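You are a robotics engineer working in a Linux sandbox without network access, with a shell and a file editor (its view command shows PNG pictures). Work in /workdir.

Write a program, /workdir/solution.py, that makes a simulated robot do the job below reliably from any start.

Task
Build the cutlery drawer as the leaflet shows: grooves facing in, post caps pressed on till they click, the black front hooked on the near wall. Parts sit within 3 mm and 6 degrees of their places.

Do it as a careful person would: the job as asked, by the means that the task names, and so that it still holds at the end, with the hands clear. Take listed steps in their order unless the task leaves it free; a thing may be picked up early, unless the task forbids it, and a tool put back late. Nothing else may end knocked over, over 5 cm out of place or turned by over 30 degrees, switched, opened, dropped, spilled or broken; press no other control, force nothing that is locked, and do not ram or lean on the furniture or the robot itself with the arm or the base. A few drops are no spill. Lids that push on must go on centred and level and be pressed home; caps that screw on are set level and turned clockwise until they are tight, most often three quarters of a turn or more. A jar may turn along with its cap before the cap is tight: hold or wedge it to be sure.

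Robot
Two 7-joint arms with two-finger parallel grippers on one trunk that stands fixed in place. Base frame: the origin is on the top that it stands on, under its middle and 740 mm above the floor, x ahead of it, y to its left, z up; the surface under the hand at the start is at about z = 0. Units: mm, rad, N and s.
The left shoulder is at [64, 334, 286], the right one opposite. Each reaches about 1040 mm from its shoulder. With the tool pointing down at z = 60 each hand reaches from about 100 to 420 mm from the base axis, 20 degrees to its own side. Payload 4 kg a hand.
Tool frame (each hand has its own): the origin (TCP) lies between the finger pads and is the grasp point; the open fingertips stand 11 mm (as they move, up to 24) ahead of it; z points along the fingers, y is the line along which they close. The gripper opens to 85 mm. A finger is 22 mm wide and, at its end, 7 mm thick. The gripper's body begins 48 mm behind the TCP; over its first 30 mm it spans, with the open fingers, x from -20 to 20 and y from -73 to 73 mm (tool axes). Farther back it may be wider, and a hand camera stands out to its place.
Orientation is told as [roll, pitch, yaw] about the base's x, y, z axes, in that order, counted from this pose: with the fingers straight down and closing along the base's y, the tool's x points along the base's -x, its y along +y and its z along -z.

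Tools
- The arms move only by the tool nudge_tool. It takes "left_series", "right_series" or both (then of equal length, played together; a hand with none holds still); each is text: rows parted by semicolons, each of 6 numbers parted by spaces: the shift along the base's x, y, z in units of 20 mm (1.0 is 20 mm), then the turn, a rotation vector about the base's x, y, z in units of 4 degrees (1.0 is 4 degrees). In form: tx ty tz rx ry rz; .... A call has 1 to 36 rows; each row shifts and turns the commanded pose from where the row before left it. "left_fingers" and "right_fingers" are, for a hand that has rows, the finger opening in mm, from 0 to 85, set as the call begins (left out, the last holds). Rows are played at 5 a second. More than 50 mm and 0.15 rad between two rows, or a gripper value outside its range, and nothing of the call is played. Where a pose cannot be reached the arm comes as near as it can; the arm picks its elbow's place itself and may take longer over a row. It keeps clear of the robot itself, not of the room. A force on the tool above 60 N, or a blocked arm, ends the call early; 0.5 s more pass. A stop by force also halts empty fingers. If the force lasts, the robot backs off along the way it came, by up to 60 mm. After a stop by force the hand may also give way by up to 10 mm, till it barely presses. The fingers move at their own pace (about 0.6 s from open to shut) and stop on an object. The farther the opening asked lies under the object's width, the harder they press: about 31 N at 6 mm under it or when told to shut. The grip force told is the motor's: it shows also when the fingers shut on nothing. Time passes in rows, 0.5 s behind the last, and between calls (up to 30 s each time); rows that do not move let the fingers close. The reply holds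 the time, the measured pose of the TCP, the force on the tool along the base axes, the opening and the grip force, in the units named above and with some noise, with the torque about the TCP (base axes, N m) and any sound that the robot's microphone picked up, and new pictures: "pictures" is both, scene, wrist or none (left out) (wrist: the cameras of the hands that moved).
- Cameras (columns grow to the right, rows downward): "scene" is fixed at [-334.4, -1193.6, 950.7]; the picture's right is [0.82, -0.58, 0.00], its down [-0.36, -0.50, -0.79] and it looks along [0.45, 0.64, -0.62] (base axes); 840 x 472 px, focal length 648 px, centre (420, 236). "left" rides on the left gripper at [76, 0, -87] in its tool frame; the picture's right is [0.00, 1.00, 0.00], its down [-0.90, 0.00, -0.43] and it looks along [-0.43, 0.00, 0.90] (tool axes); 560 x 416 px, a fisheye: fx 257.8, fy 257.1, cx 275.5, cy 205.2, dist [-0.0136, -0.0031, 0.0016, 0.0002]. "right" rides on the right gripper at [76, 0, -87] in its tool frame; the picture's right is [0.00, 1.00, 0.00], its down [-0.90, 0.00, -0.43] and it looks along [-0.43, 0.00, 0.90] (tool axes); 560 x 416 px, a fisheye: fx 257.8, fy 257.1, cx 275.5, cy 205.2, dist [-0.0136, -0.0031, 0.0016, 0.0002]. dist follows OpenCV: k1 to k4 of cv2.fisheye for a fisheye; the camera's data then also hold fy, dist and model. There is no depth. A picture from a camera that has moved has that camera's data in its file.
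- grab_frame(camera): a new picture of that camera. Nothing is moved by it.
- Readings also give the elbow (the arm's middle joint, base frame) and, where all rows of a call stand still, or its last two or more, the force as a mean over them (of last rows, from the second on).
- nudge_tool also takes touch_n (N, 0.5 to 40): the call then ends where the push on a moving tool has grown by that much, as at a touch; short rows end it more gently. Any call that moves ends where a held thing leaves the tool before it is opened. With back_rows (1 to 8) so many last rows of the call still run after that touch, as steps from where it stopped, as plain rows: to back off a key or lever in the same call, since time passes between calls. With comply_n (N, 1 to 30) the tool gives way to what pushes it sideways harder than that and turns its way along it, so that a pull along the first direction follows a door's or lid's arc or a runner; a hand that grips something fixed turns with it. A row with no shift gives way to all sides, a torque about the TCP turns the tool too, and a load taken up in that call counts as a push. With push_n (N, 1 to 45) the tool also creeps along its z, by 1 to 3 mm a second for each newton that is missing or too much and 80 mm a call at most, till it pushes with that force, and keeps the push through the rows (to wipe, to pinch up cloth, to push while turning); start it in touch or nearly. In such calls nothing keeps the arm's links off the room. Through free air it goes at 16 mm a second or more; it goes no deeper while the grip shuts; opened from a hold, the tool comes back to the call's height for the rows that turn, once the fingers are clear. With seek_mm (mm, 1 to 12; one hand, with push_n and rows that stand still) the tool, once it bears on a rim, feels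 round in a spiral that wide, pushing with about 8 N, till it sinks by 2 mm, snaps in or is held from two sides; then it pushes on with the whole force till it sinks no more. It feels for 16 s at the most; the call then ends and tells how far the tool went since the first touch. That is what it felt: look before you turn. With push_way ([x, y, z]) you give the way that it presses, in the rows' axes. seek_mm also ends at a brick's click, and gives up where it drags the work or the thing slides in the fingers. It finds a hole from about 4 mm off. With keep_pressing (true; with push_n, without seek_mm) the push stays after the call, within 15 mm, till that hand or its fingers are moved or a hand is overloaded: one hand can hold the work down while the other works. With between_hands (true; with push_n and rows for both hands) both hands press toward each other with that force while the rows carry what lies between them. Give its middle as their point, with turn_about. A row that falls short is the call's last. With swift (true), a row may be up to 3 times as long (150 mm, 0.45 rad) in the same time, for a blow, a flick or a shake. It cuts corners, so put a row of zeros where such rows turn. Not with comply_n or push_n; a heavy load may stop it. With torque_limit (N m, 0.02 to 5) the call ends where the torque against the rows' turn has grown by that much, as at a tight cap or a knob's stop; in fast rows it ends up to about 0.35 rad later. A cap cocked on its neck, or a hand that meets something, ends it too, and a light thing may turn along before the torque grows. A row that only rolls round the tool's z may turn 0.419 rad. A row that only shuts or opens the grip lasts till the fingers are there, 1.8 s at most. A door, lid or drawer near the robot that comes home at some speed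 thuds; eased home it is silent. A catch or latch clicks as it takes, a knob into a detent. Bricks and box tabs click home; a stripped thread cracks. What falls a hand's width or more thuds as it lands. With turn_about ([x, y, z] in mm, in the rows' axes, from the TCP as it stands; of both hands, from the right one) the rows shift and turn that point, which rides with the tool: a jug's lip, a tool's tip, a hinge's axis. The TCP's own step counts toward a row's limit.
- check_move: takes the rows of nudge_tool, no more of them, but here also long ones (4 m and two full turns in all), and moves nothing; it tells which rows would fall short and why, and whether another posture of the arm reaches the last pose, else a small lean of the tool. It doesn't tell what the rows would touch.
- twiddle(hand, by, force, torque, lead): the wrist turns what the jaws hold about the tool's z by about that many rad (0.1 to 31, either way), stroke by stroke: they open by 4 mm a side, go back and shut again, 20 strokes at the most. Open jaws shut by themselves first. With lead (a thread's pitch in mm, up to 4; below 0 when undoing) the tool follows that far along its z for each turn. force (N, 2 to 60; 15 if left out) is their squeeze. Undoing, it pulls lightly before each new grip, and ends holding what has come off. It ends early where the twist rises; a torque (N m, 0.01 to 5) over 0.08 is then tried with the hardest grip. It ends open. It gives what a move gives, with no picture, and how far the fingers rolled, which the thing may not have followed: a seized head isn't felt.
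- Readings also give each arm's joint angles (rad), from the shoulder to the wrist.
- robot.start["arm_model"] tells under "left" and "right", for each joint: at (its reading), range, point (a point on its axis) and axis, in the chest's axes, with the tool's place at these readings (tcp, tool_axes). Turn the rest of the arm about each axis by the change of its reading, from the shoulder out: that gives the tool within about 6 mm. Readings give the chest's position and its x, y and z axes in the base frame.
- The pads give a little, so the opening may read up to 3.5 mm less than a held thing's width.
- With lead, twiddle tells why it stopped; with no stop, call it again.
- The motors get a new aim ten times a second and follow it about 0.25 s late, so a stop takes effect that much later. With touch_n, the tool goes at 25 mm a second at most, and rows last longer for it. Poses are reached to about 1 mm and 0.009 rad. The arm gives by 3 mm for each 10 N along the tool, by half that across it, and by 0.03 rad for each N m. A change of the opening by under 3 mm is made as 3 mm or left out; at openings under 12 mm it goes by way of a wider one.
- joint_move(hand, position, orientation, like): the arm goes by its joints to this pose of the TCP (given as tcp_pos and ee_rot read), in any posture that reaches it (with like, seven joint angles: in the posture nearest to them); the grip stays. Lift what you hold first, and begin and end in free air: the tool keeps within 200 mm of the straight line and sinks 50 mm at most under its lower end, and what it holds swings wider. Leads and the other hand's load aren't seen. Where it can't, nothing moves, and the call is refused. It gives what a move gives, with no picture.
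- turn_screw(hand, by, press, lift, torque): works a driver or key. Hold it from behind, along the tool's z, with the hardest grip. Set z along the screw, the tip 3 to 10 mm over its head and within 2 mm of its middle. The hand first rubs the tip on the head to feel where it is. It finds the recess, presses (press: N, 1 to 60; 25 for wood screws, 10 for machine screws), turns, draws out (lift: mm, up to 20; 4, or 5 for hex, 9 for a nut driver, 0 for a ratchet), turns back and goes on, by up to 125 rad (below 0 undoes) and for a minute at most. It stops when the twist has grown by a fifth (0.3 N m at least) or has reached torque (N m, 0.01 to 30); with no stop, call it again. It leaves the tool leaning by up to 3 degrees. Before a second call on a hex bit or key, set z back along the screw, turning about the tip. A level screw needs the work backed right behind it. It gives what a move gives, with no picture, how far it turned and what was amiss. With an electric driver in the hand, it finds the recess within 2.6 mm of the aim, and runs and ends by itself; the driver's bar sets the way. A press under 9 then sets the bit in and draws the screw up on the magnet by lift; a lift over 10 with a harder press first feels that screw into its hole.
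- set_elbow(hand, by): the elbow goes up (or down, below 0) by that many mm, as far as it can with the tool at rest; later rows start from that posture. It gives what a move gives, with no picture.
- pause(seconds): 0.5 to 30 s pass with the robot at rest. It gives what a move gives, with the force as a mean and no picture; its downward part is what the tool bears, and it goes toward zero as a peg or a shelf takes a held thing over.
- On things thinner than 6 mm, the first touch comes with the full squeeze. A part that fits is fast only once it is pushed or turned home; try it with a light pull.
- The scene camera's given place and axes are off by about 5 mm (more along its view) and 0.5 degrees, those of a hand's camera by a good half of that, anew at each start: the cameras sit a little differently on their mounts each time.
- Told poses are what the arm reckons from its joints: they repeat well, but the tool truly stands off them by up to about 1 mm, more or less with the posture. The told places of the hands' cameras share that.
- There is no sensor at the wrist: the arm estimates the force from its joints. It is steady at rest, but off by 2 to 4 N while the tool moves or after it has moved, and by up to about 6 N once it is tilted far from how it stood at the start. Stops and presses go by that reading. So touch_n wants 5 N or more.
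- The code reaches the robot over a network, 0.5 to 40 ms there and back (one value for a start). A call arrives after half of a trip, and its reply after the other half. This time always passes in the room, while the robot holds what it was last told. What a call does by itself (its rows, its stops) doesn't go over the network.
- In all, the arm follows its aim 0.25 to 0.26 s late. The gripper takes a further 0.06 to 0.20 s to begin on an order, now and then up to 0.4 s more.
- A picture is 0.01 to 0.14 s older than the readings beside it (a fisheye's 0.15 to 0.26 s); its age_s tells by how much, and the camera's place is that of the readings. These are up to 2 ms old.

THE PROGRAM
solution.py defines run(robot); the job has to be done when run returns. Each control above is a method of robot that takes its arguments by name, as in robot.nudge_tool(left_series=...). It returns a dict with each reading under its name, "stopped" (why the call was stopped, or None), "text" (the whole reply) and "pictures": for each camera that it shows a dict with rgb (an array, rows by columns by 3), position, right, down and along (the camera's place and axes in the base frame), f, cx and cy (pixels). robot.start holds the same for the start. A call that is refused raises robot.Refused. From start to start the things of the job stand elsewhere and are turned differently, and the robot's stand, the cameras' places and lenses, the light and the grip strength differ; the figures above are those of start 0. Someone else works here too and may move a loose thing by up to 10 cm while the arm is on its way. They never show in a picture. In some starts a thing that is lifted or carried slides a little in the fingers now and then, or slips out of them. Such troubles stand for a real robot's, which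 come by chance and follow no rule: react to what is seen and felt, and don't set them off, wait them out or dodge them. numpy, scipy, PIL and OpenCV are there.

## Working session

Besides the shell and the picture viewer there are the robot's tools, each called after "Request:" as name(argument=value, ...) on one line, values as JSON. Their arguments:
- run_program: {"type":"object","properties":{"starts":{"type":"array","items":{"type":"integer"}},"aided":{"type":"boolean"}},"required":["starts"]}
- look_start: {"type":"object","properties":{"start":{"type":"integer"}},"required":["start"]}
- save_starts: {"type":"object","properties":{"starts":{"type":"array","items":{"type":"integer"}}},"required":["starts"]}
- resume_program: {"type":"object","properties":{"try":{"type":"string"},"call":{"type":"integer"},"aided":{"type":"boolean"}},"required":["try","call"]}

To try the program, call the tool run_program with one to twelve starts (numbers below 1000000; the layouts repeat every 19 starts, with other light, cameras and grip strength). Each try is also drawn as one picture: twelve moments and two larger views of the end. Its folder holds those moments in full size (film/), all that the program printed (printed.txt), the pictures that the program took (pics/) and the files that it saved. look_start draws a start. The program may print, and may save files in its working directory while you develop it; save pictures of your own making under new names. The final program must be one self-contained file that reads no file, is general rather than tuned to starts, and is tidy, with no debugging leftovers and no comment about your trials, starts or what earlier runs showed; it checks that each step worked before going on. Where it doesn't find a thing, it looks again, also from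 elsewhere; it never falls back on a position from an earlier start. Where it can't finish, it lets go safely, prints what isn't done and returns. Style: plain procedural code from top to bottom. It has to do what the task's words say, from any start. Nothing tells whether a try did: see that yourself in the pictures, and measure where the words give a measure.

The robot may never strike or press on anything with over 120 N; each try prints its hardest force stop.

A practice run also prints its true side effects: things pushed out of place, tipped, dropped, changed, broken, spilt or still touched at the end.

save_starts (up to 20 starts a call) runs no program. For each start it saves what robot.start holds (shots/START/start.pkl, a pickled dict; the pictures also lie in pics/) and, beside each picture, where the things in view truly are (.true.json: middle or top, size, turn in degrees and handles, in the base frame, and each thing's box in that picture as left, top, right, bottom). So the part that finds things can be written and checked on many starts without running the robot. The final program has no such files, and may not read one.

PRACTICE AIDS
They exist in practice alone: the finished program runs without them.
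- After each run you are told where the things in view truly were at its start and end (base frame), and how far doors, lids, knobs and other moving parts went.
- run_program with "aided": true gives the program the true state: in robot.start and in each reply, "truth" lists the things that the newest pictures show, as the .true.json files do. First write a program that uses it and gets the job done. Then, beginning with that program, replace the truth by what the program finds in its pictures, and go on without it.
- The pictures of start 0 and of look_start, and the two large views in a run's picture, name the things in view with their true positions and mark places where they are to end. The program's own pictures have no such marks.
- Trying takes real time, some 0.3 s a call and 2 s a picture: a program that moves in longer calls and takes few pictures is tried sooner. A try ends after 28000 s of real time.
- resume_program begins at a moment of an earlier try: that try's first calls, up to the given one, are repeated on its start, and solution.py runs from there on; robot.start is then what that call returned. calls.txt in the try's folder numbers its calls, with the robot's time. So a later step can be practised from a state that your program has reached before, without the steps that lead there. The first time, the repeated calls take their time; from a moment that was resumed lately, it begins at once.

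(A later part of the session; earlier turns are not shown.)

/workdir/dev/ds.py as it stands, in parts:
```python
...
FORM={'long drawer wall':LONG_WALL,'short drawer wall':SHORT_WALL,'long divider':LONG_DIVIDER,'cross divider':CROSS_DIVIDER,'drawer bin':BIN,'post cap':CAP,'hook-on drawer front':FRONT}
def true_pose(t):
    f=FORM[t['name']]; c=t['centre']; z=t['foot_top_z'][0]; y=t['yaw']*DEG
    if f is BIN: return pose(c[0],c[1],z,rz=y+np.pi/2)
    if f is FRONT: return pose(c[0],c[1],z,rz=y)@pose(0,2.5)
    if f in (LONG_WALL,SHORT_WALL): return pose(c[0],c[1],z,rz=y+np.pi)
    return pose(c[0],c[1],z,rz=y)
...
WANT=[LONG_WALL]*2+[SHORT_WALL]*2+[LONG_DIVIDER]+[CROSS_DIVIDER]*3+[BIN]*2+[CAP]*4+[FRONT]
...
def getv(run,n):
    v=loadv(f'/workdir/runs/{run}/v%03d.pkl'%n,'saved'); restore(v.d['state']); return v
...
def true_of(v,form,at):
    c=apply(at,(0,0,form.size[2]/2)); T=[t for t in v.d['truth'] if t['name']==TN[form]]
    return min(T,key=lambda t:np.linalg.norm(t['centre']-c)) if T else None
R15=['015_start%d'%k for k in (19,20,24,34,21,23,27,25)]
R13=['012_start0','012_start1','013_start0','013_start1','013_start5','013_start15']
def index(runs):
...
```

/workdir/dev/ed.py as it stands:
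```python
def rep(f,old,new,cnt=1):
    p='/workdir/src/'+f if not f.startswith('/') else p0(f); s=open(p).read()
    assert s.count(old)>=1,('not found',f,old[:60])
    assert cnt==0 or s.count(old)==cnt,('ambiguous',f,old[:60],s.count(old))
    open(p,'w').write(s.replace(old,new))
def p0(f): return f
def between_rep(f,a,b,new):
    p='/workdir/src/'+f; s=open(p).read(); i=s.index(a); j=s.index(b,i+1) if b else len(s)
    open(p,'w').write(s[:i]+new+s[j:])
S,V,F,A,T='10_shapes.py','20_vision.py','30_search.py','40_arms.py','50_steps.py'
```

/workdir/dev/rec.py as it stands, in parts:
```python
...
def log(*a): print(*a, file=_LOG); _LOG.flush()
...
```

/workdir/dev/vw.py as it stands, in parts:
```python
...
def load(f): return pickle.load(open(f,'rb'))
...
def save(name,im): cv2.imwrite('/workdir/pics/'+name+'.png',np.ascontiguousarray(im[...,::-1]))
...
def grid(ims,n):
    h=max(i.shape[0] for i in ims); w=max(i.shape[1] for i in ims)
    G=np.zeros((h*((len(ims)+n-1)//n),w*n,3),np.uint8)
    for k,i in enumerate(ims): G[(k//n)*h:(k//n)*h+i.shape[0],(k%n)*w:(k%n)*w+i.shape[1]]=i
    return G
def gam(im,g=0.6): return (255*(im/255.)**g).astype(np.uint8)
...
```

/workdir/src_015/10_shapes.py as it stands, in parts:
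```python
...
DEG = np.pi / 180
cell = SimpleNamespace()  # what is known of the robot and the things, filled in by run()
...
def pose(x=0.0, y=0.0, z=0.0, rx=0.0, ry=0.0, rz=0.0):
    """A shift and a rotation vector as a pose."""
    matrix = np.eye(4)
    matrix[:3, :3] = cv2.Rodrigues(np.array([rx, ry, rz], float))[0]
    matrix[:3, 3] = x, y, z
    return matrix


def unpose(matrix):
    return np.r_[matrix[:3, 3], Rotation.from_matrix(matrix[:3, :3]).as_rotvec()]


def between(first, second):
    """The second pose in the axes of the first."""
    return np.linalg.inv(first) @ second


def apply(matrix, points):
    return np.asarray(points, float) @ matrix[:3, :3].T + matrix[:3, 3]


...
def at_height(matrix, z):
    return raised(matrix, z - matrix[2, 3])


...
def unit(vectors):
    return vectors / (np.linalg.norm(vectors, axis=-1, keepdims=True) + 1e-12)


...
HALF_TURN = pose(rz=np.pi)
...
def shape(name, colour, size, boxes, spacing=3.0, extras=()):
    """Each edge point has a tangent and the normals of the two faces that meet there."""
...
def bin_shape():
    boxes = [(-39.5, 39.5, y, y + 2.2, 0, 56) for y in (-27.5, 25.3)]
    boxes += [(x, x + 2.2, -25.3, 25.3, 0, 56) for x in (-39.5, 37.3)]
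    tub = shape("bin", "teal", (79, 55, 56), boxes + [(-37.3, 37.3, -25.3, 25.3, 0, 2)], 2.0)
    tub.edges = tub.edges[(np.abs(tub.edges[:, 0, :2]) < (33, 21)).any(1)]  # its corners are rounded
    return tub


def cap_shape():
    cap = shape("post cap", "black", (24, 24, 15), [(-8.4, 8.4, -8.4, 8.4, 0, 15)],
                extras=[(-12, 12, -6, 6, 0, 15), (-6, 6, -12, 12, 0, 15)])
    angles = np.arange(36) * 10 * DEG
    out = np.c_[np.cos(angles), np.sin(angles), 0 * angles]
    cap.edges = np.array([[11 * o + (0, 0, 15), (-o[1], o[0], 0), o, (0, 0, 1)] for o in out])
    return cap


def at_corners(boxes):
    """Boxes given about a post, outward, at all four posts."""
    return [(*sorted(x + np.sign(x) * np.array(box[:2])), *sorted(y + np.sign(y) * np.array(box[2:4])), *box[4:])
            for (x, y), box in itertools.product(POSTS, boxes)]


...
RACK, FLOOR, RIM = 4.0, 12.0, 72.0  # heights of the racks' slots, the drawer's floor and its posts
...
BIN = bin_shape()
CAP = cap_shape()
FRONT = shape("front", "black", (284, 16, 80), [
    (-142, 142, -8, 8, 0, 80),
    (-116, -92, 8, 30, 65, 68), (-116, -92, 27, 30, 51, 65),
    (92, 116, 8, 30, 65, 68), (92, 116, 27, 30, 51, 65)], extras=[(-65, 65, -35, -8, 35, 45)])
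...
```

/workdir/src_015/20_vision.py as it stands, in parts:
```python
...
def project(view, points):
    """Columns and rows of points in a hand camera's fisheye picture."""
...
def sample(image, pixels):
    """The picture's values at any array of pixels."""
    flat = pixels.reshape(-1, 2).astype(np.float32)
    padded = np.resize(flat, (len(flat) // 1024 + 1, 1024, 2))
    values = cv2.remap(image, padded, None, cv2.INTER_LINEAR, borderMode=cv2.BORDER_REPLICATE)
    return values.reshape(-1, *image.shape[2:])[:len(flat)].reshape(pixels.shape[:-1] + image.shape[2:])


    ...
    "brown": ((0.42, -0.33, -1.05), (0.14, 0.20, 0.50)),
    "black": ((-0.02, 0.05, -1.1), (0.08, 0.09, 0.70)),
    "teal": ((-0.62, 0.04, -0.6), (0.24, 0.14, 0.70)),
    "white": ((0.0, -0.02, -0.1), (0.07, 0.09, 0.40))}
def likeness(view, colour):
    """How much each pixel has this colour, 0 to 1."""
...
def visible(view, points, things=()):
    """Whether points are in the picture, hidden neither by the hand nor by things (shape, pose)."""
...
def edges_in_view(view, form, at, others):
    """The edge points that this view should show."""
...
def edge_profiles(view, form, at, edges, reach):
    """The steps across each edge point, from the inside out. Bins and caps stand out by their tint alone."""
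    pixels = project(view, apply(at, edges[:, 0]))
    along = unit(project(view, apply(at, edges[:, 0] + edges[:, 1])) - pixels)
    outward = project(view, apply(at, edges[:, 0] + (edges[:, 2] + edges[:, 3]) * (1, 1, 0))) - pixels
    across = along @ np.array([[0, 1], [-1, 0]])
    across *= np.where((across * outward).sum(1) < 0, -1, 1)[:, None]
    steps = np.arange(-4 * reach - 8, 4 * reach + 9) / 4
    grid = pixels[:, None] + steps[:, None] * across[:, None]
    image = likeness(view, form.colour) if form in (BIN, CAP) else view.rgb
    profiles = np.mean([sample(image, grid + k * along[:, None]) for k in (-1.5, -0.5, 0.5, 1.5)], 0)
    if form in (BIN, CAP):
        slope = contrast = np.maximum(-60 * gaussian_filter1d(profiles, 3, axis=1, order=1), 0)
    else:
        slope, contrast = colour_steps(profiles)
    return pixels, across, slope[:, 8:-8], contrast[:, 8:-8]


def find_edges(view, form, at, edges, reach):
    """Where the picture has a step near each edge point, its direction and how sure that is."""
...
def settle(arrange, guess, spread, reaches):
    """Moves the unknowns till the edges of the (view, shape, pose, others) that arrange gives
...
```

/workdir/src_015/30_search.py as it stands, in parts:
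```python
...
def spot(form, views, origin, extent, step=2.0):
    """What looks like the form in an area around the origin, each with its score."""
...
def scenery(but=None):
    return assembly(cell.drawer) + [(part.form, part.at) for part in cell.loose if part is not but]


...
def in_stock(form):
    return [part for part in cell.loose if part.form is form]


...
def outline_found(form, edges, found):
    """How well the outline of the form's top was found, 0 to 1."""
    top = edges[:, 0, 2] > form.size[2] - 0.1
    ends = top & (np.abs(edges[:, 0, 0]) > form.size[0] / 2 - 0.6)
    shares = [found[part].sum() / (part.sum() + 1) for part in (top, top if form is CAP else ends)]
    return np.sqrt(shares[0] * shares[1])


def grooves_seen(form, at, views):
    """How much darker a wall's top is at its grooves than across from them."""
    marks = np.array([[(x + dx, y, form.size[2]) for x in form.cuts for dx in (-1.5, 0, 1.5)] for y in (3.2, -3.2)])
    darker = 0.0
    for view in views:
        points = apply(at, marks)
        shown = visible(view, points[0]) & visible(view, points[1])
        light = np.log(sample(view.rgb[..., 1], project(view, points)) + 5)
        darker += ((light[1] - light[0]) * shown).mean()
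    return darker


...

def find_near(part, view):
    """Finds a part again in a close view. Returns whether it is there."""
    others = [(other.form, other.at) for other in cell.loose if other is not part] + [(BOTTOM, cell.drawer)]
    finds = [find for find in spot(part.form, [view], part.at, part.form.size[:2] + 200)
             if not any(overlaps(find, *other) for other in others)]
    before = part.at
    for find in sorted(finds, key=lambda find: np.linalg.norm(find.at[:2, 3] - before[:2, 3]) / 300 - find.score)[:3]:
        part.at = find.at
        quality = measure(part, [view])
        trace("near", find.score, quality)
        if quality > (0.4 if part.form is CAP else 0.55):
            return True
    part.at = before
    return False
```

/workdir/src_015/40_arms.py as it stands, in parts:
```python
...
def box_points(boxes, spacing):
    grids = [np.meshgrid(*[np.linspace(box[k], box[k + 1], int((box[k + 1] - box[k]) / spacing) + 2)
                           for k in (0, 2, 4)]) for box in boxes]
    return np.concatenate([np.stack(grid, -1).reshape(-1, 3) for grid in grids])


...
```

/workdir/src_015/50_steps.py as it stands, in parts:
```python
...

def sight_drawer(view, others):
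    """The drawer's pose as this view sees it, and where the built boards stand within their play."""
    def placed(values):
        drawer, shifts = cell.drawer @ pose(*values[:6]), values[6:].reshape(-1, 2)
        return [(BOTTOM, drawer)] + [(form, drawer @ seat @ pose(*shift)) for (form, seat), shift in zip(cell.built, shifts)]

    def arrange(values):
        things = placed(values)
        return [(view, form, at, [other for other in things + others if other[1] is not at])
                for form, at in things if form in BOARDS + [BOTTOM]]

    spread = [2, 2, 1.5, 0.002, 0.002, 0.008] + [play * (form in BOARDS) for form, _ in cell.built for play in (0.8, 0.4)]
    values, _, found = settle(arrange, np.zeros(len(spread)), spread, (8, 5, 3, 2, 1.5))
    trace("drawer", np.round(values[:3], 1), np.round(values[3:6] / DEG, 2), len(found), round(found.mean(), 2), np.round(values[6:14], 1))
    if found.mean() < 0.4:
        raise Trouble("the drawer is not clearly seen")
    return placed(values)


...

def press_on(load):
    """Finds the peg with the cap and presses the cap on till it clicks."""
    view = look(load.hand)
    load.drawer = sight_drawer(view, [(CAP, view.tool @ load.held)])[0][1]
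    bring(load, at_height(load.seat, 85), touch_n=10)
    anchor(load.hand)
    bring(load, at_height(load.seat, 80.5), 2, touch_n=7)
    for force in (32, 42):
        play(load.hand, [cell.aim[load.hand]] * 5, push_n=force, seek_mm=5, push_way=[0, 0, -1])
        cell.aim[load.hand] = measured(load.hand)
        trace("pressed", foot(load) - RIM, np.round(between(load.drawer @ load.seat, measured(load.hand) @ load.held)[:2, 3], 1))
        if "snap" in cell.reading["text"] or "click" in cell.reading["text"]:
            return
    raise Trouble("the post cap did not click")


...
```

View /workdir/pics/a1.png

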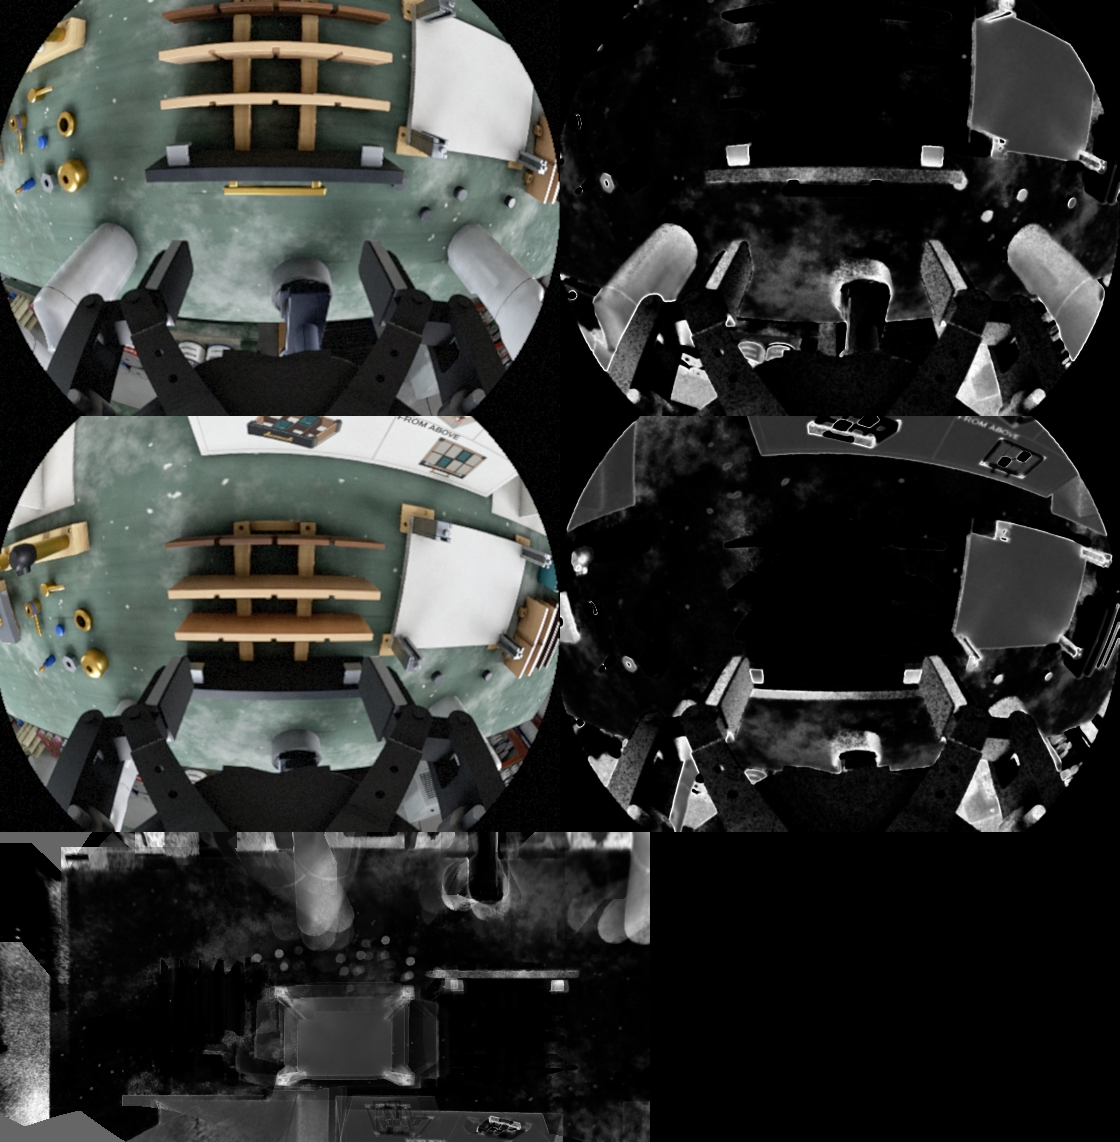

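```bash
cd /workdir && cat > /tmp/a5.py <<'EOF'
exec(open('/workdir/dev/ds.py').read())
import collections
S=collections.defaultdict(list)
def tint(v,P):
    c=np.log(sample(cv2.GaussianBlur(v.rgb,(0,0),.7),project(v,P))/cell.white[v.hand]+0.02)
    return np.c_[c[:,0]-c[:,1],c[:,2]-c[:,1],c[:,1]]
for run in R15+R13:
    I=[r for r in index([run]) if r[5] and (r[2]=='approach' or r[2]=='look_over' and r[1]<16)]
    s0=pickle.load(open(f'/workdir/runs/{run}/s00.pkl','rb'))
    for r in I:
        v=getv(run,r[1]); cell.white=s0['white']; v.camera=v.told@s0['mount'][v.hand]; D=s0['drawer']
        T=[(FORM[t['name']],true_pose(t)) for t in v.d['truth'] if t['name'] in FORM and t['tilt']<2 and t['foot_top_z'][0]<6]
        for f,at in T:
            if np.linalg.norm(at[:2,3]-v.camera[:2,3])>170: continue
            L,W,H=f.size
            if f is CAP: faces={'top':box_points([(-5,5,-5,5,H+.2,H+.2)],3)}
            elif f is BIN: faces={'side':box_points([(-30,30,y,y,10,46) for y in(-28,28)]+[(x,x,-20,20,10,46) for x in(-40,40)],6)}
            else: faces={'top':box_points([(-L/2+8,L/2-8,-W/2+2.5,0,H+.2,H+.2)],6),'side':box_points([(-L/2+8,L/2-8,y,y,H-18,H-5) for y in(-W/2-.3,W/2+.3)],6)}
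            for k,P in faces.items():
                P=apply(at,P); ok=visible(v,P,T)
                if k=='side': 
                    n=unit(v.camera[:3,3]-P)@at[:3,1]
                    if f is not BIN: ok&=np.abs(n)>0.3
                if ok.sum()>8: S[f.name,k].append((run,np.median(tint(v,P[ok]),0),tint(v,P[ok]).std(0)))
        if r[2]=='look_over':
            P=apply(D,box_points([(-220,-130,-100,100,0,0),(-100,100,-520,-420,0,0)],9)); ok=visible(v,P,T)&(np.linalg.norm(P[:,:2]-v.camera[:2,3],axis=1)<200)
            if ok.sum()>30: S['bench',''].append((run,np.median(tint(v,P[ok]),0),tint(v,P[ok]).std(0)))
np.set_printoptions(precision=2)
for k in sorted(S):
    M=np.array([x[1] for x in S[k]]); print(k,len(M),'p2',np.percentile(M,2,0),'p50',np.median(M,0),'p98',np.percentile(M,98,0),'in',np.median([x[2] for x in S[k]],0))
for run in R15+R13:
    M=[x[1] for x in S['front','top'] if x[0]==run]
    if M: print(run,np.min(M,0),np.max(M,0))
EOF
python /tmp/a5.py
```

```text
('bench', '') 152 p2 [-0.21 -0.19 -0.97] p50 [-0.15 -0.15 -0.73] p98 [-0.1  -0.1  -0.45] in [0.05 0.04 0.25]
('bin', 'side') 213 p2 [-1.   -0.14 -1.67] p50 [-0.72  0.02 -0.74] p98 [-0.42  0.09 -0.28] in [0.14 0.03 0.19]
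('cross divider', 'side') 65 p2 [ 0.55 -0.77 -3.18] p50 [ 0.72 -0.59 -2.64] p98 [ 0.86 -0.24 -1.71] in [0.11 0.14 0.3 ]
('cross divider', 'top') 206 p2 [ 0.25 -0.44 -1.54] p50 [ 0.42 -0.32 -1.07] p98 [ 0.51 -0.15 -0.68] in [0.04 0.05 0.08]
('front', 'side') 37 p2 [-0.02 -0.29 -3.32] p50 [ 0.13 -0.16 -2.85] p98 [ 0.24  0.   -2.35] in [0.1  0.1  0.17]
('front', 'top') 68 p2 [-0.09 -0.05 -1.82] p50 [-0.02  0.03 -1.34] p98 [ 0.02  0.11 -0.87] in [0.04 0.07 0.22]
('long divider', 'side') 28 p2 [ 0.46 -0.73 -2.31] p50 [ 0.6  -0.65 -1.86] p98 [ 0.7  -0.5  -1.21] in [0.11 0.13 0.38]
('long divider', 'top') 65 p2 [ 0.37 -0.48 -1.35] p50 [ 0.45 -0.4  -1.17] p98 [ 0.5  -0.3  -0.89] in [0.06 0.06 0.3 ]
('long wall', 'side') 28 p2 [ 0.37 -0.81 -1.45] p50 [ 0.47 -0.65 -1.21] p98 [ 0.59 -0.52 -0.97] in [0.07 0.09 0.19]
('long wall', 'top') 95 p2 [ 0.09 -0.32 -0.2 ] p50 [ 0.16 -0.28 -0.11] p98 [ 0.19 -0.22  0.07] in [0.01 0.02 0.04]
('post cap', 'top') 200 p2 [-0.05 -0.02 -1.21] p50 [-0.    0.03 -0.95] p98 [ 0.04  0.09 -0.3 ] in [0.01 0.01 0.02]
('short wall', 'side') 35 p2 [ 0.18 -0.62 -1.3 ] p50 [ 0.29 -0.39 -0.41] p98 [ 0.51 -0.33 -0.13] in [0.03 0.03 0.18]
('short wall', 'top') 91 p2 [ 0.12 -0.34 -0.29] p50 [ 0.18 -0.3  -0.17] p98 [ 0.21 -0.22 -0.05] in [0.01 0.01 0.04]
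015_start19 [-0.11  0.06 -1.84] [-0.05  0.13 -1.23]
015_start20 [-0.01 -0.06 -1.26] [ 0.   -0.   -0.94]
015_start24 [-0.07 -0.04 -1.34] [-0.05  0.03 -1.02]
015_start34 [-0.06 -0.07 -1.63] [-0.03  0.   -1.21]
015_start21 [-0.05  0.04 -1.45] [-0.03  0.08 -1.18]
015_start23 [-0.03  0.01 -1.59] [ 0.    0.03 -0.79]
015_start27 [-0.04  0.03 -1.47] [-0.02  0.07 -1.27]
015_start25 [-0.04  0.02 -1.32] [-0.02  0.06 -1.17]
012_start0 [-0.01  0.03 -1.44] [-0.01  0.03 -1.44]
012_start1 [-0.06  0.04 -1.46] [-0.06  0.04 -1.46]
013_start0 [-0.01 -0.03 -1.84] [ 0.03  0.06 -1.06]
013_start1 [-0.06  0.04 -1.42] [-0.    0.06 -0.84]
013_start5 [-0.02 -0.01 -1.29] [-0.01  0.01 -1.25]
013_start15 [-0.02 -0.03 -1.51] [-0.    0.04 -1.17]
```

```bash
cd /workdir && cat > /tmp/e1.py <<'EOF'
exec(open('/workdir/dev/ed.py').read())
rep(V,'''    "black": ((-0.02, 0.05, -1.1), (0.08, 0.09, 0.70)),
''','''    "black": ((-0.02, 0.05, -1.6), (0.12, 0.11, 0.70)),
    "grey": ((-0.01, 0.04, -0.95), (0.08, 0.09, 0.65)),
''')
rep(S,'''    tub.edges = tub.edges[(np.abs(tub.edges[:, 0, :2]) < (33, 21)).any(1)]  # its corners are rounded
''','''    points = tub.edges[:, 0]
    tub.edges = tub.edges[(np.abs(points[:, :2]) < (33, 21)).any(1) & (points[:, 2] > 50)]  # all but its rim is rounded
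''')
between_rep(S,'def cap_shape():','def at_corners','''def cap_shape():
    cap = shape("post cap", "grey", (24, 24, 15), [(-8.4, 8.4, -8.4, 8.4, 0, 15)],
                extras=[(-12, 12, -6, 6, 0, 15), (-6, 6, -12, 12, 0, 15)])
    angles = np.arange(36) * 10 * DEG
    out = np.c_[np.cos(angles), np.sin(angles), 0 * angles]
    cap.edges = np.array([[radius * o + (0, 0, z), (-o[1], o[0], 0), o, (0, 0, up)]
                          for radius, z, up in ((11, 15, 1), (12, 0, -1)) for o in out])
    return cap


''')
rep(V,"""Bins and caps stand out by their tint alone.""","""A bin stands out by its tint alone.""")
rep(V,"image = likeness(view, form.colour) if form in (BIN, CAP) else view.rgb","image = likeness(view, form.colour) if form.name == BIN.name else view.rgb")
rep(V,"    if form in (BIN, CAP):\n        slope","    if form.name == BIN.name:\n        slope")
between_rep(F,'def grooves_seen','def find_near','''def faces_right(form, at, views):
    """Whether a wall's dark grooves or the front's grey hooks show on its +y side rather than on the other."""
    marks = [(x + dx, 3.2, 60) for x in form.cuts for dx in (-1.5, 0, 1.5)]
    if form is FRONT:
        marks = box_points([(x - 7, x + 7, 15, 25, 68, 68) for x in (-104, 104)], 4)
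    evidence = 0.0
    for view in views:
        points = np.array([apply(at, marks), apply(at @ HALF_TURN, marks)])
        shown = visible(view, points[0]) & visible(view, points[1])
        image = likeness(view, "grey") if form is FRONT else -np.log(view.rgb[..., 1] + 5)
        this, other = sample(image, project(view, points))
        evidence += ((this - other) * shown).mean()
    return evidence > 0


def measure(part, views):
    """Fits a standing part to the views and finds which way it faces. Returns how well it fits."""
    form, others, fits = part.form, scenery(part), []
    sided = form is FRONT or bool(form.cuts)
    for turn in (0, np.pi) if sided else (0,):
        start = at_height(part.at, 0 if form in (BIN, CAP) else RACK) @ pose(rz=turn)
        values, edges, found = settle(
            lambda v: [(view, form, start @ pose(*v[:3], rz=v[3]), others) for view in views],
            np.zeros(4), (5, 5, ZS, 0 if form is CAP else 0.06), (8, 5, 3, 2, 1.5))
        at, quality = start @ pose(*values[:3], rz=values[3]), outline_found(form, edges, found)
        fits.append(((sided and faces_right(form, at, views)) + quality + found.sum() / (len(found) + 1), quality, at))
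    _, quality, part.at = max(fits, key=lambda fit: fit[0])
    return quality


ZS = 0.2


''')
rep(T,"spread = [2, 2, 1.5, 0.002, 0.002, 0.008] +","spread = list(DS) +")
rep(T,"def sight_drawer(view, others):","DS = (0.6, 0.6, 0.15, 0.0004, 0.0004, 0.003)\n\n\ndef sight_drawer(view, others):")
EOF
python /tmp/e1.py
cat > /tmp/p_lin.py <<'EOF'
def colour_steps(colours):
    smooth=gaussian_filter1d(colours.mean(2), 8, axis=1)
    slope = 4 * np.linalg.norm(gaussian_filter1d(colours, 2.5, axis=1, order=1), axis=2)
    lin = np.linalg.norm(gaussian_filter1d((colours/255)**2.2, 2.5, axis=1, order=1), axis=2)
    return lin, slope / (3.0 + 0.03 * smooth)
EOF
export OMP_NUM_THREADS=1; time TH=3 python dev/ev.py stock,near,hand 2>&1 | cut -c1-190 | tail -120
```

```text
hand b     n=31 med [-0.24 -0.16  1.07 -0.23  0.87  1.67] mad [0.85 0.52 0.74 0.5  1.24 0.61] min [-2.79 -1.33 -0.7  -0.94 -1.28 -0.6 ] max [1.35 2.02 2.77 0.83 4.55 3.11]
hand cd    n=34 med [-0.66 -0.38  1.11 -0.1  -0.23 -0.23] mad [0.98 0.71 0.55 0.43 0.68 0.68] min [-1.88 -1.47 -0.11 -0.96 -2.63 -2.63] max [0.71 1.27 1.93 0.78 0.67 0.67]
hand f     n=14 med [ 1.38 -0.55 -0.54  0.38  6.35  1.74] mad [0.38 0.49 0.61 0.26 2.93 0.84] min [-1.04 -1.83 -4.41 -0.58  1.56 -0.89] max [4.5  1.73 0.33 2.21 8.42 2.8 ]
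       015_start23 75 [ 4.5  -0.79 -4.41  2.21  1.84  0.51]
hand ld    n=12 med [ 0.23 -0.24 -0.36 -0.1  -0.84 -0.84] mad [0.67 0.5  0.36 0.2  0.39 0.39] min [-1.4  -0.85 -1.09 -0.52 -1.31 -1.31] max [ 0.92  0.98  0.26  0.26 -0.18 -0.18]
hand lw    n=30 med [ 0.36 -0.33 -0.32  0.19 -0.36 -0.36] mad [0.71 0.53 0.62 0.51 0.41 0.41] min [-1.43 -1.14 -3.13 -1.43 -1.09 -1.09] max [ 2.11  1.07  0.74  1.82 25.51 25.51]
       015_start23 20 [ 0.05 -0.4  -0.14 -0.5  25.51 25.51]
       013_start0 16 [ 0.7  -1.14 -0.92  0.4  25.11 25.11]
hand pc    n=20 med [-0.04 -0.33  0.55 -0.39  0.    0.  ] mad [0.72 1.32 1.24 0.89 0.   0.  ] min [-2.35 -2.13 -1.1  -1.85  0.    0.  ] max [2.26 2.17 3.06 2.32 0.   0.  ]
hand sw    n=24 med [-0.2  -0.25  0.28 -0.14  0.    0.  ] mad [0.88 0.61 0.56 0.63 0.3  0.3 ] min [-1.3  -1.94 -1.64 -1.31 -1.15 -1.15] max [0.94 1.21 1.22 1.34 0.39 0.39]
near b     n=85 med [ 0.49  0.26 -0.01  0.1   0.44 99.  ] mad [0.72 0.67 0.12 0.37 0.07 0.  ] min [-4.24 -2.73 -1.47 -1.75  0.    0.  ] max [ 2.46  3.7   0.9   1.43  0.92 99.  ]
       015_start19 50 [-0.1  -0.54  0.01 -0.18  0.88  0.  ]
       015_start19 55 [-0.8   0.38 -0.01 -0.1   0.88  0.  ]
       015_start20 95 [ 0.67 -0.76 -0.01 -0.06  0.66  0.  ]
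       015_start34 51 [-0.67 -0.29 -0.02 -0.98  0.77  0.  ]
       015_start34 59 [-1.26 -0.28 -0.02 -0.89  0.69  0.  ]
       015_start21 47 [ 0.4  -0.55 -0.03  0.53  0.82  0.  ]
       015_start21 51 [ 1.62 -0.51 -0.03 -0.68  0.81  0.  ]
       015_start21 56 [ 0.66 -0.99 -0.   -0.76  0.86  0.  ]
       015_start21 60 [ 1.12 -0.93 -0.02 -0.49  0.86  0.  ]
       015_start21 64 [ 0.99 -0.92 -0.03 -0.44  0.84  0.  ]
       015_start21 68 [ 0.71 -1.07 -0.04 -0.38  0.84  0.  ]
       015_start23 52 [-1.12  1.19 -0.05 -0.59  0.7   0.  ]
       015_start23 57 [-0.    0.26 -0.08 -0.04  0.91  0.  ]
       015_start27 55 [-3.08 -0.21 -1.47 -0.85  0.43 99.  ]
       015_start25 50 [-3.88  1.87 -1.14 -0.09  0.   99.  ]
       015_start25 53 [-0.63  3.35 -0.08  0.38  0.   99.  ]
       015_start25 59 [-1.22  3.7  -0.67  0.05  0.   99.  ]
       015_start25 74 [-4.24  1.15 -0.08  1.43  0.   99.  ]
       015_start25 77 [-0.82  3.28 -0.08  0.26  0.   99.  ]
       015_start25 80 [-1.27  0.32  0.02 -0.22  0.76  0.  ]
       015_start25 88 [-2.07  1.67 -0.01 -1.28  0.64  0.  ]
       013_start0 47 [0.26 0.86 0.02 0.21 0.65 0.  ]
       013_start0 51 [ 0.44  0.94 -0.05 -0.95  0.75  0.  ]
       013_start0 55 [ 0.05  0.95 -0.01  0.11  0.76  0.  ]
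       013_start0 59 [-0.57  0.56 -0.02 -0.34  0.59  0.  ]
       013_start0 67 [-0.06  0.78  0.02  0.3   0.66  0.  ]
       013_start5 50 [-1.82 -1.08 -0.05 -0.05  0.82  0.  ]
       013_start15 47 [-1.13 -0.74 -0.03 -0.3   0.92  0.  ]
       013_start15 52 [-1.06 -0.59 -0.01 -0.26  0.87  0.  ]
       013_start15 56 [-0.58 -0.2   0.02 -0.34  0.9   0.  ]
       013_start15 60 [-1.34  0.01 -0.02  0.52  0.88  0.  ]
       013_start15 64 [-0.74 -0.12 -0.01 -0.31  0.91  0.  ]
near cd    n=32 med [-0.5  -0.24 -0.   -0.16  0.9   0.  ] mad [0.74 0.55 0.01 0.14 0.02 0.  ] min [-1.91 -1.73 -0.02 -0.62  0.59  0.  ] max [0.94 1.51 0.03 0.08 0.92 0.  ]
near f     n=15 med [ 0.81  0.42  0.   -0.11  0.61  0.  ] mad [1.44 0.55 0.02 0.21 0.06 0.  ] min [-2.44 -2.1  -2.36 -0.62  0.    0.  ] max [ 2.02  2.37  0.03  0.2   0.92 99.  ]
       015_start19 99 [-2.44 -1.56 -2.36  0.1   0.   99.  ]
near ld    n=10 med [-0.34 -0.26 -0.   -0.11  0.91  0.  ] mad [0.38 0.6  0.01 0.1  0.01 0.  ] min [-1.01 -0.89 -0.03 -0.28  0.63  0.  ] max [0.86 0.66 0.02 0.   0.92 0.  ]
near lw    n=27 med [ 0.16 -0.02  0.03 -0.11  0.96  0.  ] mad [0.69 0.56 0.04 0.1  0.   0.  ] min [-1.17 -0.85 -0.06 -0.39  0.67  0.  ] max [2.31 2.46 0.08 0.05 0.96 0.  ]
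near pc    n=43 med [ 0.01 -0.07  0.    0.    0.68  0.  ] mad [1.09 0.46 0.   0.   0.08 0.  ] min [-1.75 -1.85 -0.01 -0.    0.41  0.  ] max [ 2.79  1.08  0.01 -0.    0.84  0.  ]
near sw    n=22 med [ 0.1  -0.31  0.03 -0.03  0.96  0.  ] mad [0.48 0.46 0.02 0.14 0.   0.  ] min [-1.26 -1.56 -0.02 -0.3   0.87  0.  ] max [0.71 1.17 0.06 0.22 0.96 0.  ]
stock b    n=28 med [-0.64  0.11  0.   -0.08  0.48] mad [2.24 1.94 0.03 0.65 0.11] min [-3.76 -3.28 -0.08 -1.36  0.29] max [3.13 3.27 0.1  3.26 0.62]
       015_start23 0 [-2.81 -1.94  0.01  3.26  0.48]
stock cd   n=42 med [ 0.32 -0.04  0.07 -0.03  0.58] mad [0.96 0.53 0.11 0.13 0.08] min [-1.49 -1.55 -0.42 -0.37  0.31] max [1.8  0.79 0.49 0.2  0.67]
stock count n=14 med [0.] mad [0.] min [0] max [0]
stock f    n=14 med [-0.41  0.42 -0.07  0.01  0.57] mad [1.1  0.68 0.09 0.08 0.02] min [-1.54 -0.31 -0.32 -0.19  0.32] max [0.82 2.07 0.08 0.23 0.6 ]
stock ld   n=14 med [ 0.16  0.15 -0.03 -0.08  0.56] mad [0.87 0.43 0.13 0.05 0.03] min [-1.33 -0.62 -0.17 -0.14  0.52] max [1.36 1.3  0.26 0.16 0.62]
stock lw   n=28 med [-0.06 -0.18  0.03 -0.05  0.65] mad [1.28 0.63 0.21 0.1  0.06] min [-1.54 -1.89 -0.4  -0.18  0.6 ] max [1.63 0.64 0.33 0.08 0.77]
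stock pc   n=56 med [ 0.02 -0.03  0.    0.    0.67] mad [1.06 0.92 0.01 0.   0.05] min [-1.92 -2.33 -0.04 -0.    0.54] max [ 1.86  3.33  0.05 -0.    0.73]
       015_start24 0 [ 1.86  3.33 -0.    0.    0.61]
stock sw   n=28 med [ 0.07 -0.66  0.05 -0.14  0.59] mad [0.55 0.78 0.17 0.16 0.06] min [-1.06 -4.1  -0.32 -2.53  0.5 ] max [  0.74   0.29   0.67 176.68   0.64]
       015_start21 0 [ -0.37  -4.1   -0.09 176.68   0.51]
real	2m8.608s
user	4m5.724s
sys	0m3.907s
```

```bash
cd /workdir && cat > /tmp/a6.py <<'EOF'
exec(open('/workdir/dev/ds.py').read())
ims=[]
I=[r for r in index(['015_start20']) if r[2]=='approach' and r[4] in(8,9)]
for run,n,form in [('015_start25',50,BIN),('015_start27',55,BIN),(I[3][0],I[3][1],BIN)]:
    v=getv(run,n)
    p=min(in_stock(form),key=lambda p:np.linalg.norm(p.at[:2,3]-v.tool[:2,3]))
    t=true_of(v,form,p.at); tp=true_pose(t)
    finds=spot(form,[v],p.at,form.size[:2]+200); print([(np.round(unpose(between(tp,f.at)),2),round(float(f.score),2)) for f in finds])
    start=at_height(tp,0)
    values, edges, found = settle(lambda w: [(v, form, start @ pose(*w[:3], rz=w[3]), [])], np.zeros(4), (5, 5, .2, 0.06), (8, 5, 3, 2, 1.5))
    at=start @ pose(*values[:3], rz=values[3]); print(values,outline_found(form,edges,found))
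    c=project(v,apply(tp,(0,0,40))[None])[0].astype(int); s=4
    im=gam(up(v.u8,s),.55).copy()
    for u,f in zip(project(v,apply(at,edges[:,0])),found): cv2.circle(im,(int(round((u[0]+.5)*s-.5)),int(round((u[1]+.5)*s-.5))),1,(255,255,0) if f else (255,0,0),-1)
    ims.append(im[(c[1]-70)*s:(c[1]+70)*s,(c[0]-55)*s:(c[0]+55)*s])
save('a1',grid(ims,3))
EOF
python /tmp/a6.py
```

```text
[(array([16.11, -0.16,  2.  ,  0.  ,  0.  ,  3.14]), 0.28), (array([ 0.11, -0.14,  2.  ,  0.  ,  0.  ,  3.14]), 0.6), (array([-11.89,  -0.12,   2.  ,   0.  ,   0.  ,   3.14]), 0.31)]
[-2.16932898  0.13977454  0.02010612  0.01354262] 0.0
[(array([ 0.92, -0.21,  2.  ,  0.  ,  0.  , -0.01]), 0.52), (array([ 12.71, -14.39,   2.  ,   0.  ,   0.  ,   1.56]), 0.28)]
[-1.07608851  1.29210604 -0.00688331 -0.01093406] 0.0
[(array([-0.86, -0.43,  2.  , -0.  , -0.  , -3.14]), 0.55), (array([-10.88,  13.56,   2.  ,   0.  ,   0.  ,  -1.57]), 0.29), (array([-10.85, -12.44,   2.  ,   0.  ,   0.  ,  -1.57]), 0.28)]
[ 2.69719044 -0.12720805  0.03684169 -0.00264141] 0.0
```

View /workdir/pics/a1.png

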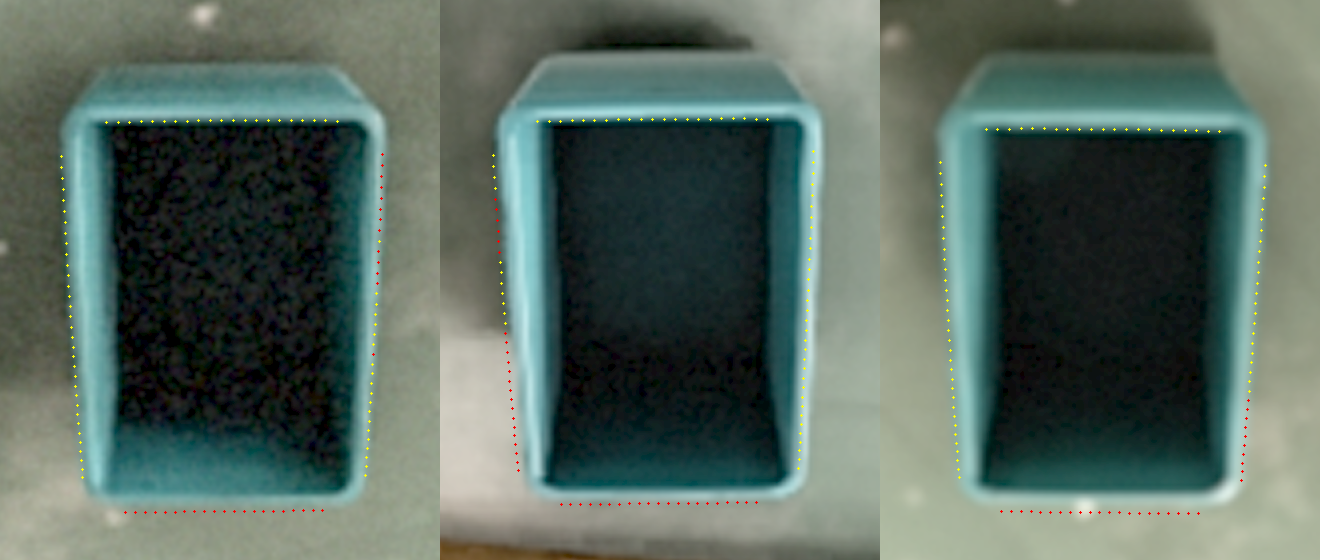

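```bash
cd /workdir && cat > /tmp/a7.py <<'EOF'
exec(open('/workdir/dev/ds.py').read())
import collections
def trace(*a): pass
PATCH=os.environ.get('PATCH')
if PATCH: exec(open(PATCH).read())
S=collections.defaultdict(list)
def offs(v,form,at,others,tagname,run):
    e=edges_in_view(v,form,at,others)
    if not len(e): return
    u,across,sure=find_edges(v,form,at,e,4)
    p=project(v,apply(at,e[:,0])); 
    eye=apply(np.linalg.inv(at),v.camera[:3,3])
    n=(e[:,2]+e[:,3])*(1,1,0)
    d=(project(v,apply(at,e[:,0]+n))-p); scale=(d*across).sum(1)
    o=((u-p)*across).sum(1)/np.maximum(scale,.1)
    for k in range(len(e)):
        pt=e[k,0]
        if abs(e[k,1,2])>.5: continue
        if form is CAP: key=('top' if pt[2]>5 else 'bot', 'near' if n[k]@unit((eye-pt)*(1,1,0))>.6 else 'far' if n[k]@unit((eye-pt)*(1,1,0))<-.6 else 'side')
        elif pt[2]<form.size[2]-.1: continue
        elif abs(n[k,0])>.5: key=('end' if abs(pt[0])>form.size[0]/2-.6 else 'inner', 'toward' if n[k]@(eye-pt)>0 else 'away', 'camside' if pt[0]*eye[0]>0 else 'fingerside')
        else: key=('side',)
        if sure[k]>.2: S[(tagname,form.name)+key,].append((run,v.n,o[k]))
for run in R15+R13:
    for _,n,tag,lf,nb,tr,z in index([run]):
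        if not tr or tag not in('approach','enter','press_on'): continue
        form=WANT[min(nb,14)]
        if form.name[0] not in sys.argv[1]: continue
        v=getv(run,n)
        if tag=='approach':
            if not in_stock(form): continue
            at=min(in_stock(form),key=lambda p:np.linalg.norm(p.at[:2,3]-v.tool[:2,3])).at
        else:
            at=v.tool@cell.load.held
            if at[2,3]<90: continue
        t=true_of(v,form,at)
        if not t or t['tilt']>1.5: continue
        tp=true_pose(t)
        if np.linalg.norm(tp[:3,3]-at[:3,3])>8: continue
        offs(v,form,tp,[],tag[0],run)
for k in sorted(S):
    B=collections.defaultdict(list)
    for run,n,o in S[k]: B[run,n].append(o)
    R=collections.defaultdict(list)
    for (run,n),o in B.items(): R[run].append(np.median(o))
    m=np.array([np.mean(x) for x in R.values()])
    print(' '.join(k[0]),len(B),'mean %.2f sd %.2f'%(m.mean(),m.std()))
EOF
python /tmp/a7.py bpfc > /tmp/o1 & PATCH=/tmp/p_lin.py python /tmp/a7.py bpfc > /tmp/o2; wait; paste /tmp/o1 <(sed 's/.*mean/ | lin/' /tmp/o2)
```

```text
a bin end away camside 1 mean -1.15 sd 0.00	 | lin -1.15 sd 0.00
a bin end away fingerside 85 mean -0.10 sd 0.64	 | lin -0.10 sd 0.64
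a bin inner away camside 66 mean 0.88 sd 0.83	 | lin 0.88 sd 0.83
a bin side 85 mean 0.23 sd 0.17	 | lin 0.23 sd 0.17
a cross divider end away camside 32 mean -0.45 sd 0.49	 | lin -0.45 sd 0.52
a cross divider end away fingerside 32 mean -0.21 sd 0.60	 | lin -0.01 sd 0.70
a cross divider side 32 mean 0.01 sd 0.18	 | lin -0.08 sd 0.24
a front end away camside 14 mean -0.87 sd 0.90	 | lin -0.64 sd 0.90
a front end away fingerside 15 mean -0.60 sd 1.02	 | lin -0.27 sd 1.06
a front side 15 mean -0.39 sd 0.24	 | lin -0.37 sd 0.19
a post cap bot near 42 mean -0.32 sd 0.36	 | lin 0.14 sd 0.35
a post cap bot side 41 mean -0.33 sd 0.49	 | lin -0.07 sd 0.41
a post cap top far 43 mean -0.54 sd 0.60	 | lin -0.56 sd 0.59
a post cap top near 43 mean 0.14 sd 0.89	 | lin -0.15 sd 0.83
a post cap top side 43 mean -0.01 sd 0.34	 | lin -0.16 sd 0.38
e bin end away fingerside 46 mean -0.04 sd 0.73	 | lin -0.04 sd 0.73
e bin inner away camside 42 mean 0.63 sd 0.52	 | lin 0.63 sd 0.52
e bin side 46 mean -0.28 sd 0.28	 | lin -0.28 sd 0.28
e cross divider end away fingerside 30 mean 2.63 sd 1.59	 | lin 2.60 sd 1.62
e cross divider end toward camside 36 mean -0.16 sd 0.35	 | lin -0.13 sd 0.33
e cross divider side 36 mean 0.04 sd 0.28	 | lin 0.10 sd 0.28
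e front side 35 mean 0.27 sd 0.29	 | lin 0.35 sd 0.20
p post cap bot near 27 mean -0.09 sd 0.38	 | lin 0.05 sd 0.42
p post cap bot side 26 mean -0.10 sd 0.25	 | lin 0.05 sd 0.24
p post cap top far 27 mean -0.60 sd 0.65	 | lin -0.54 sd 0.78
p post cap top near 27 mean -0.80 sd 0.33	 | lin -0.85 sd 0.37
p post cap top side 27 mean -0.45 sd 0.15	 | lin -0.40 sd 0.28
```

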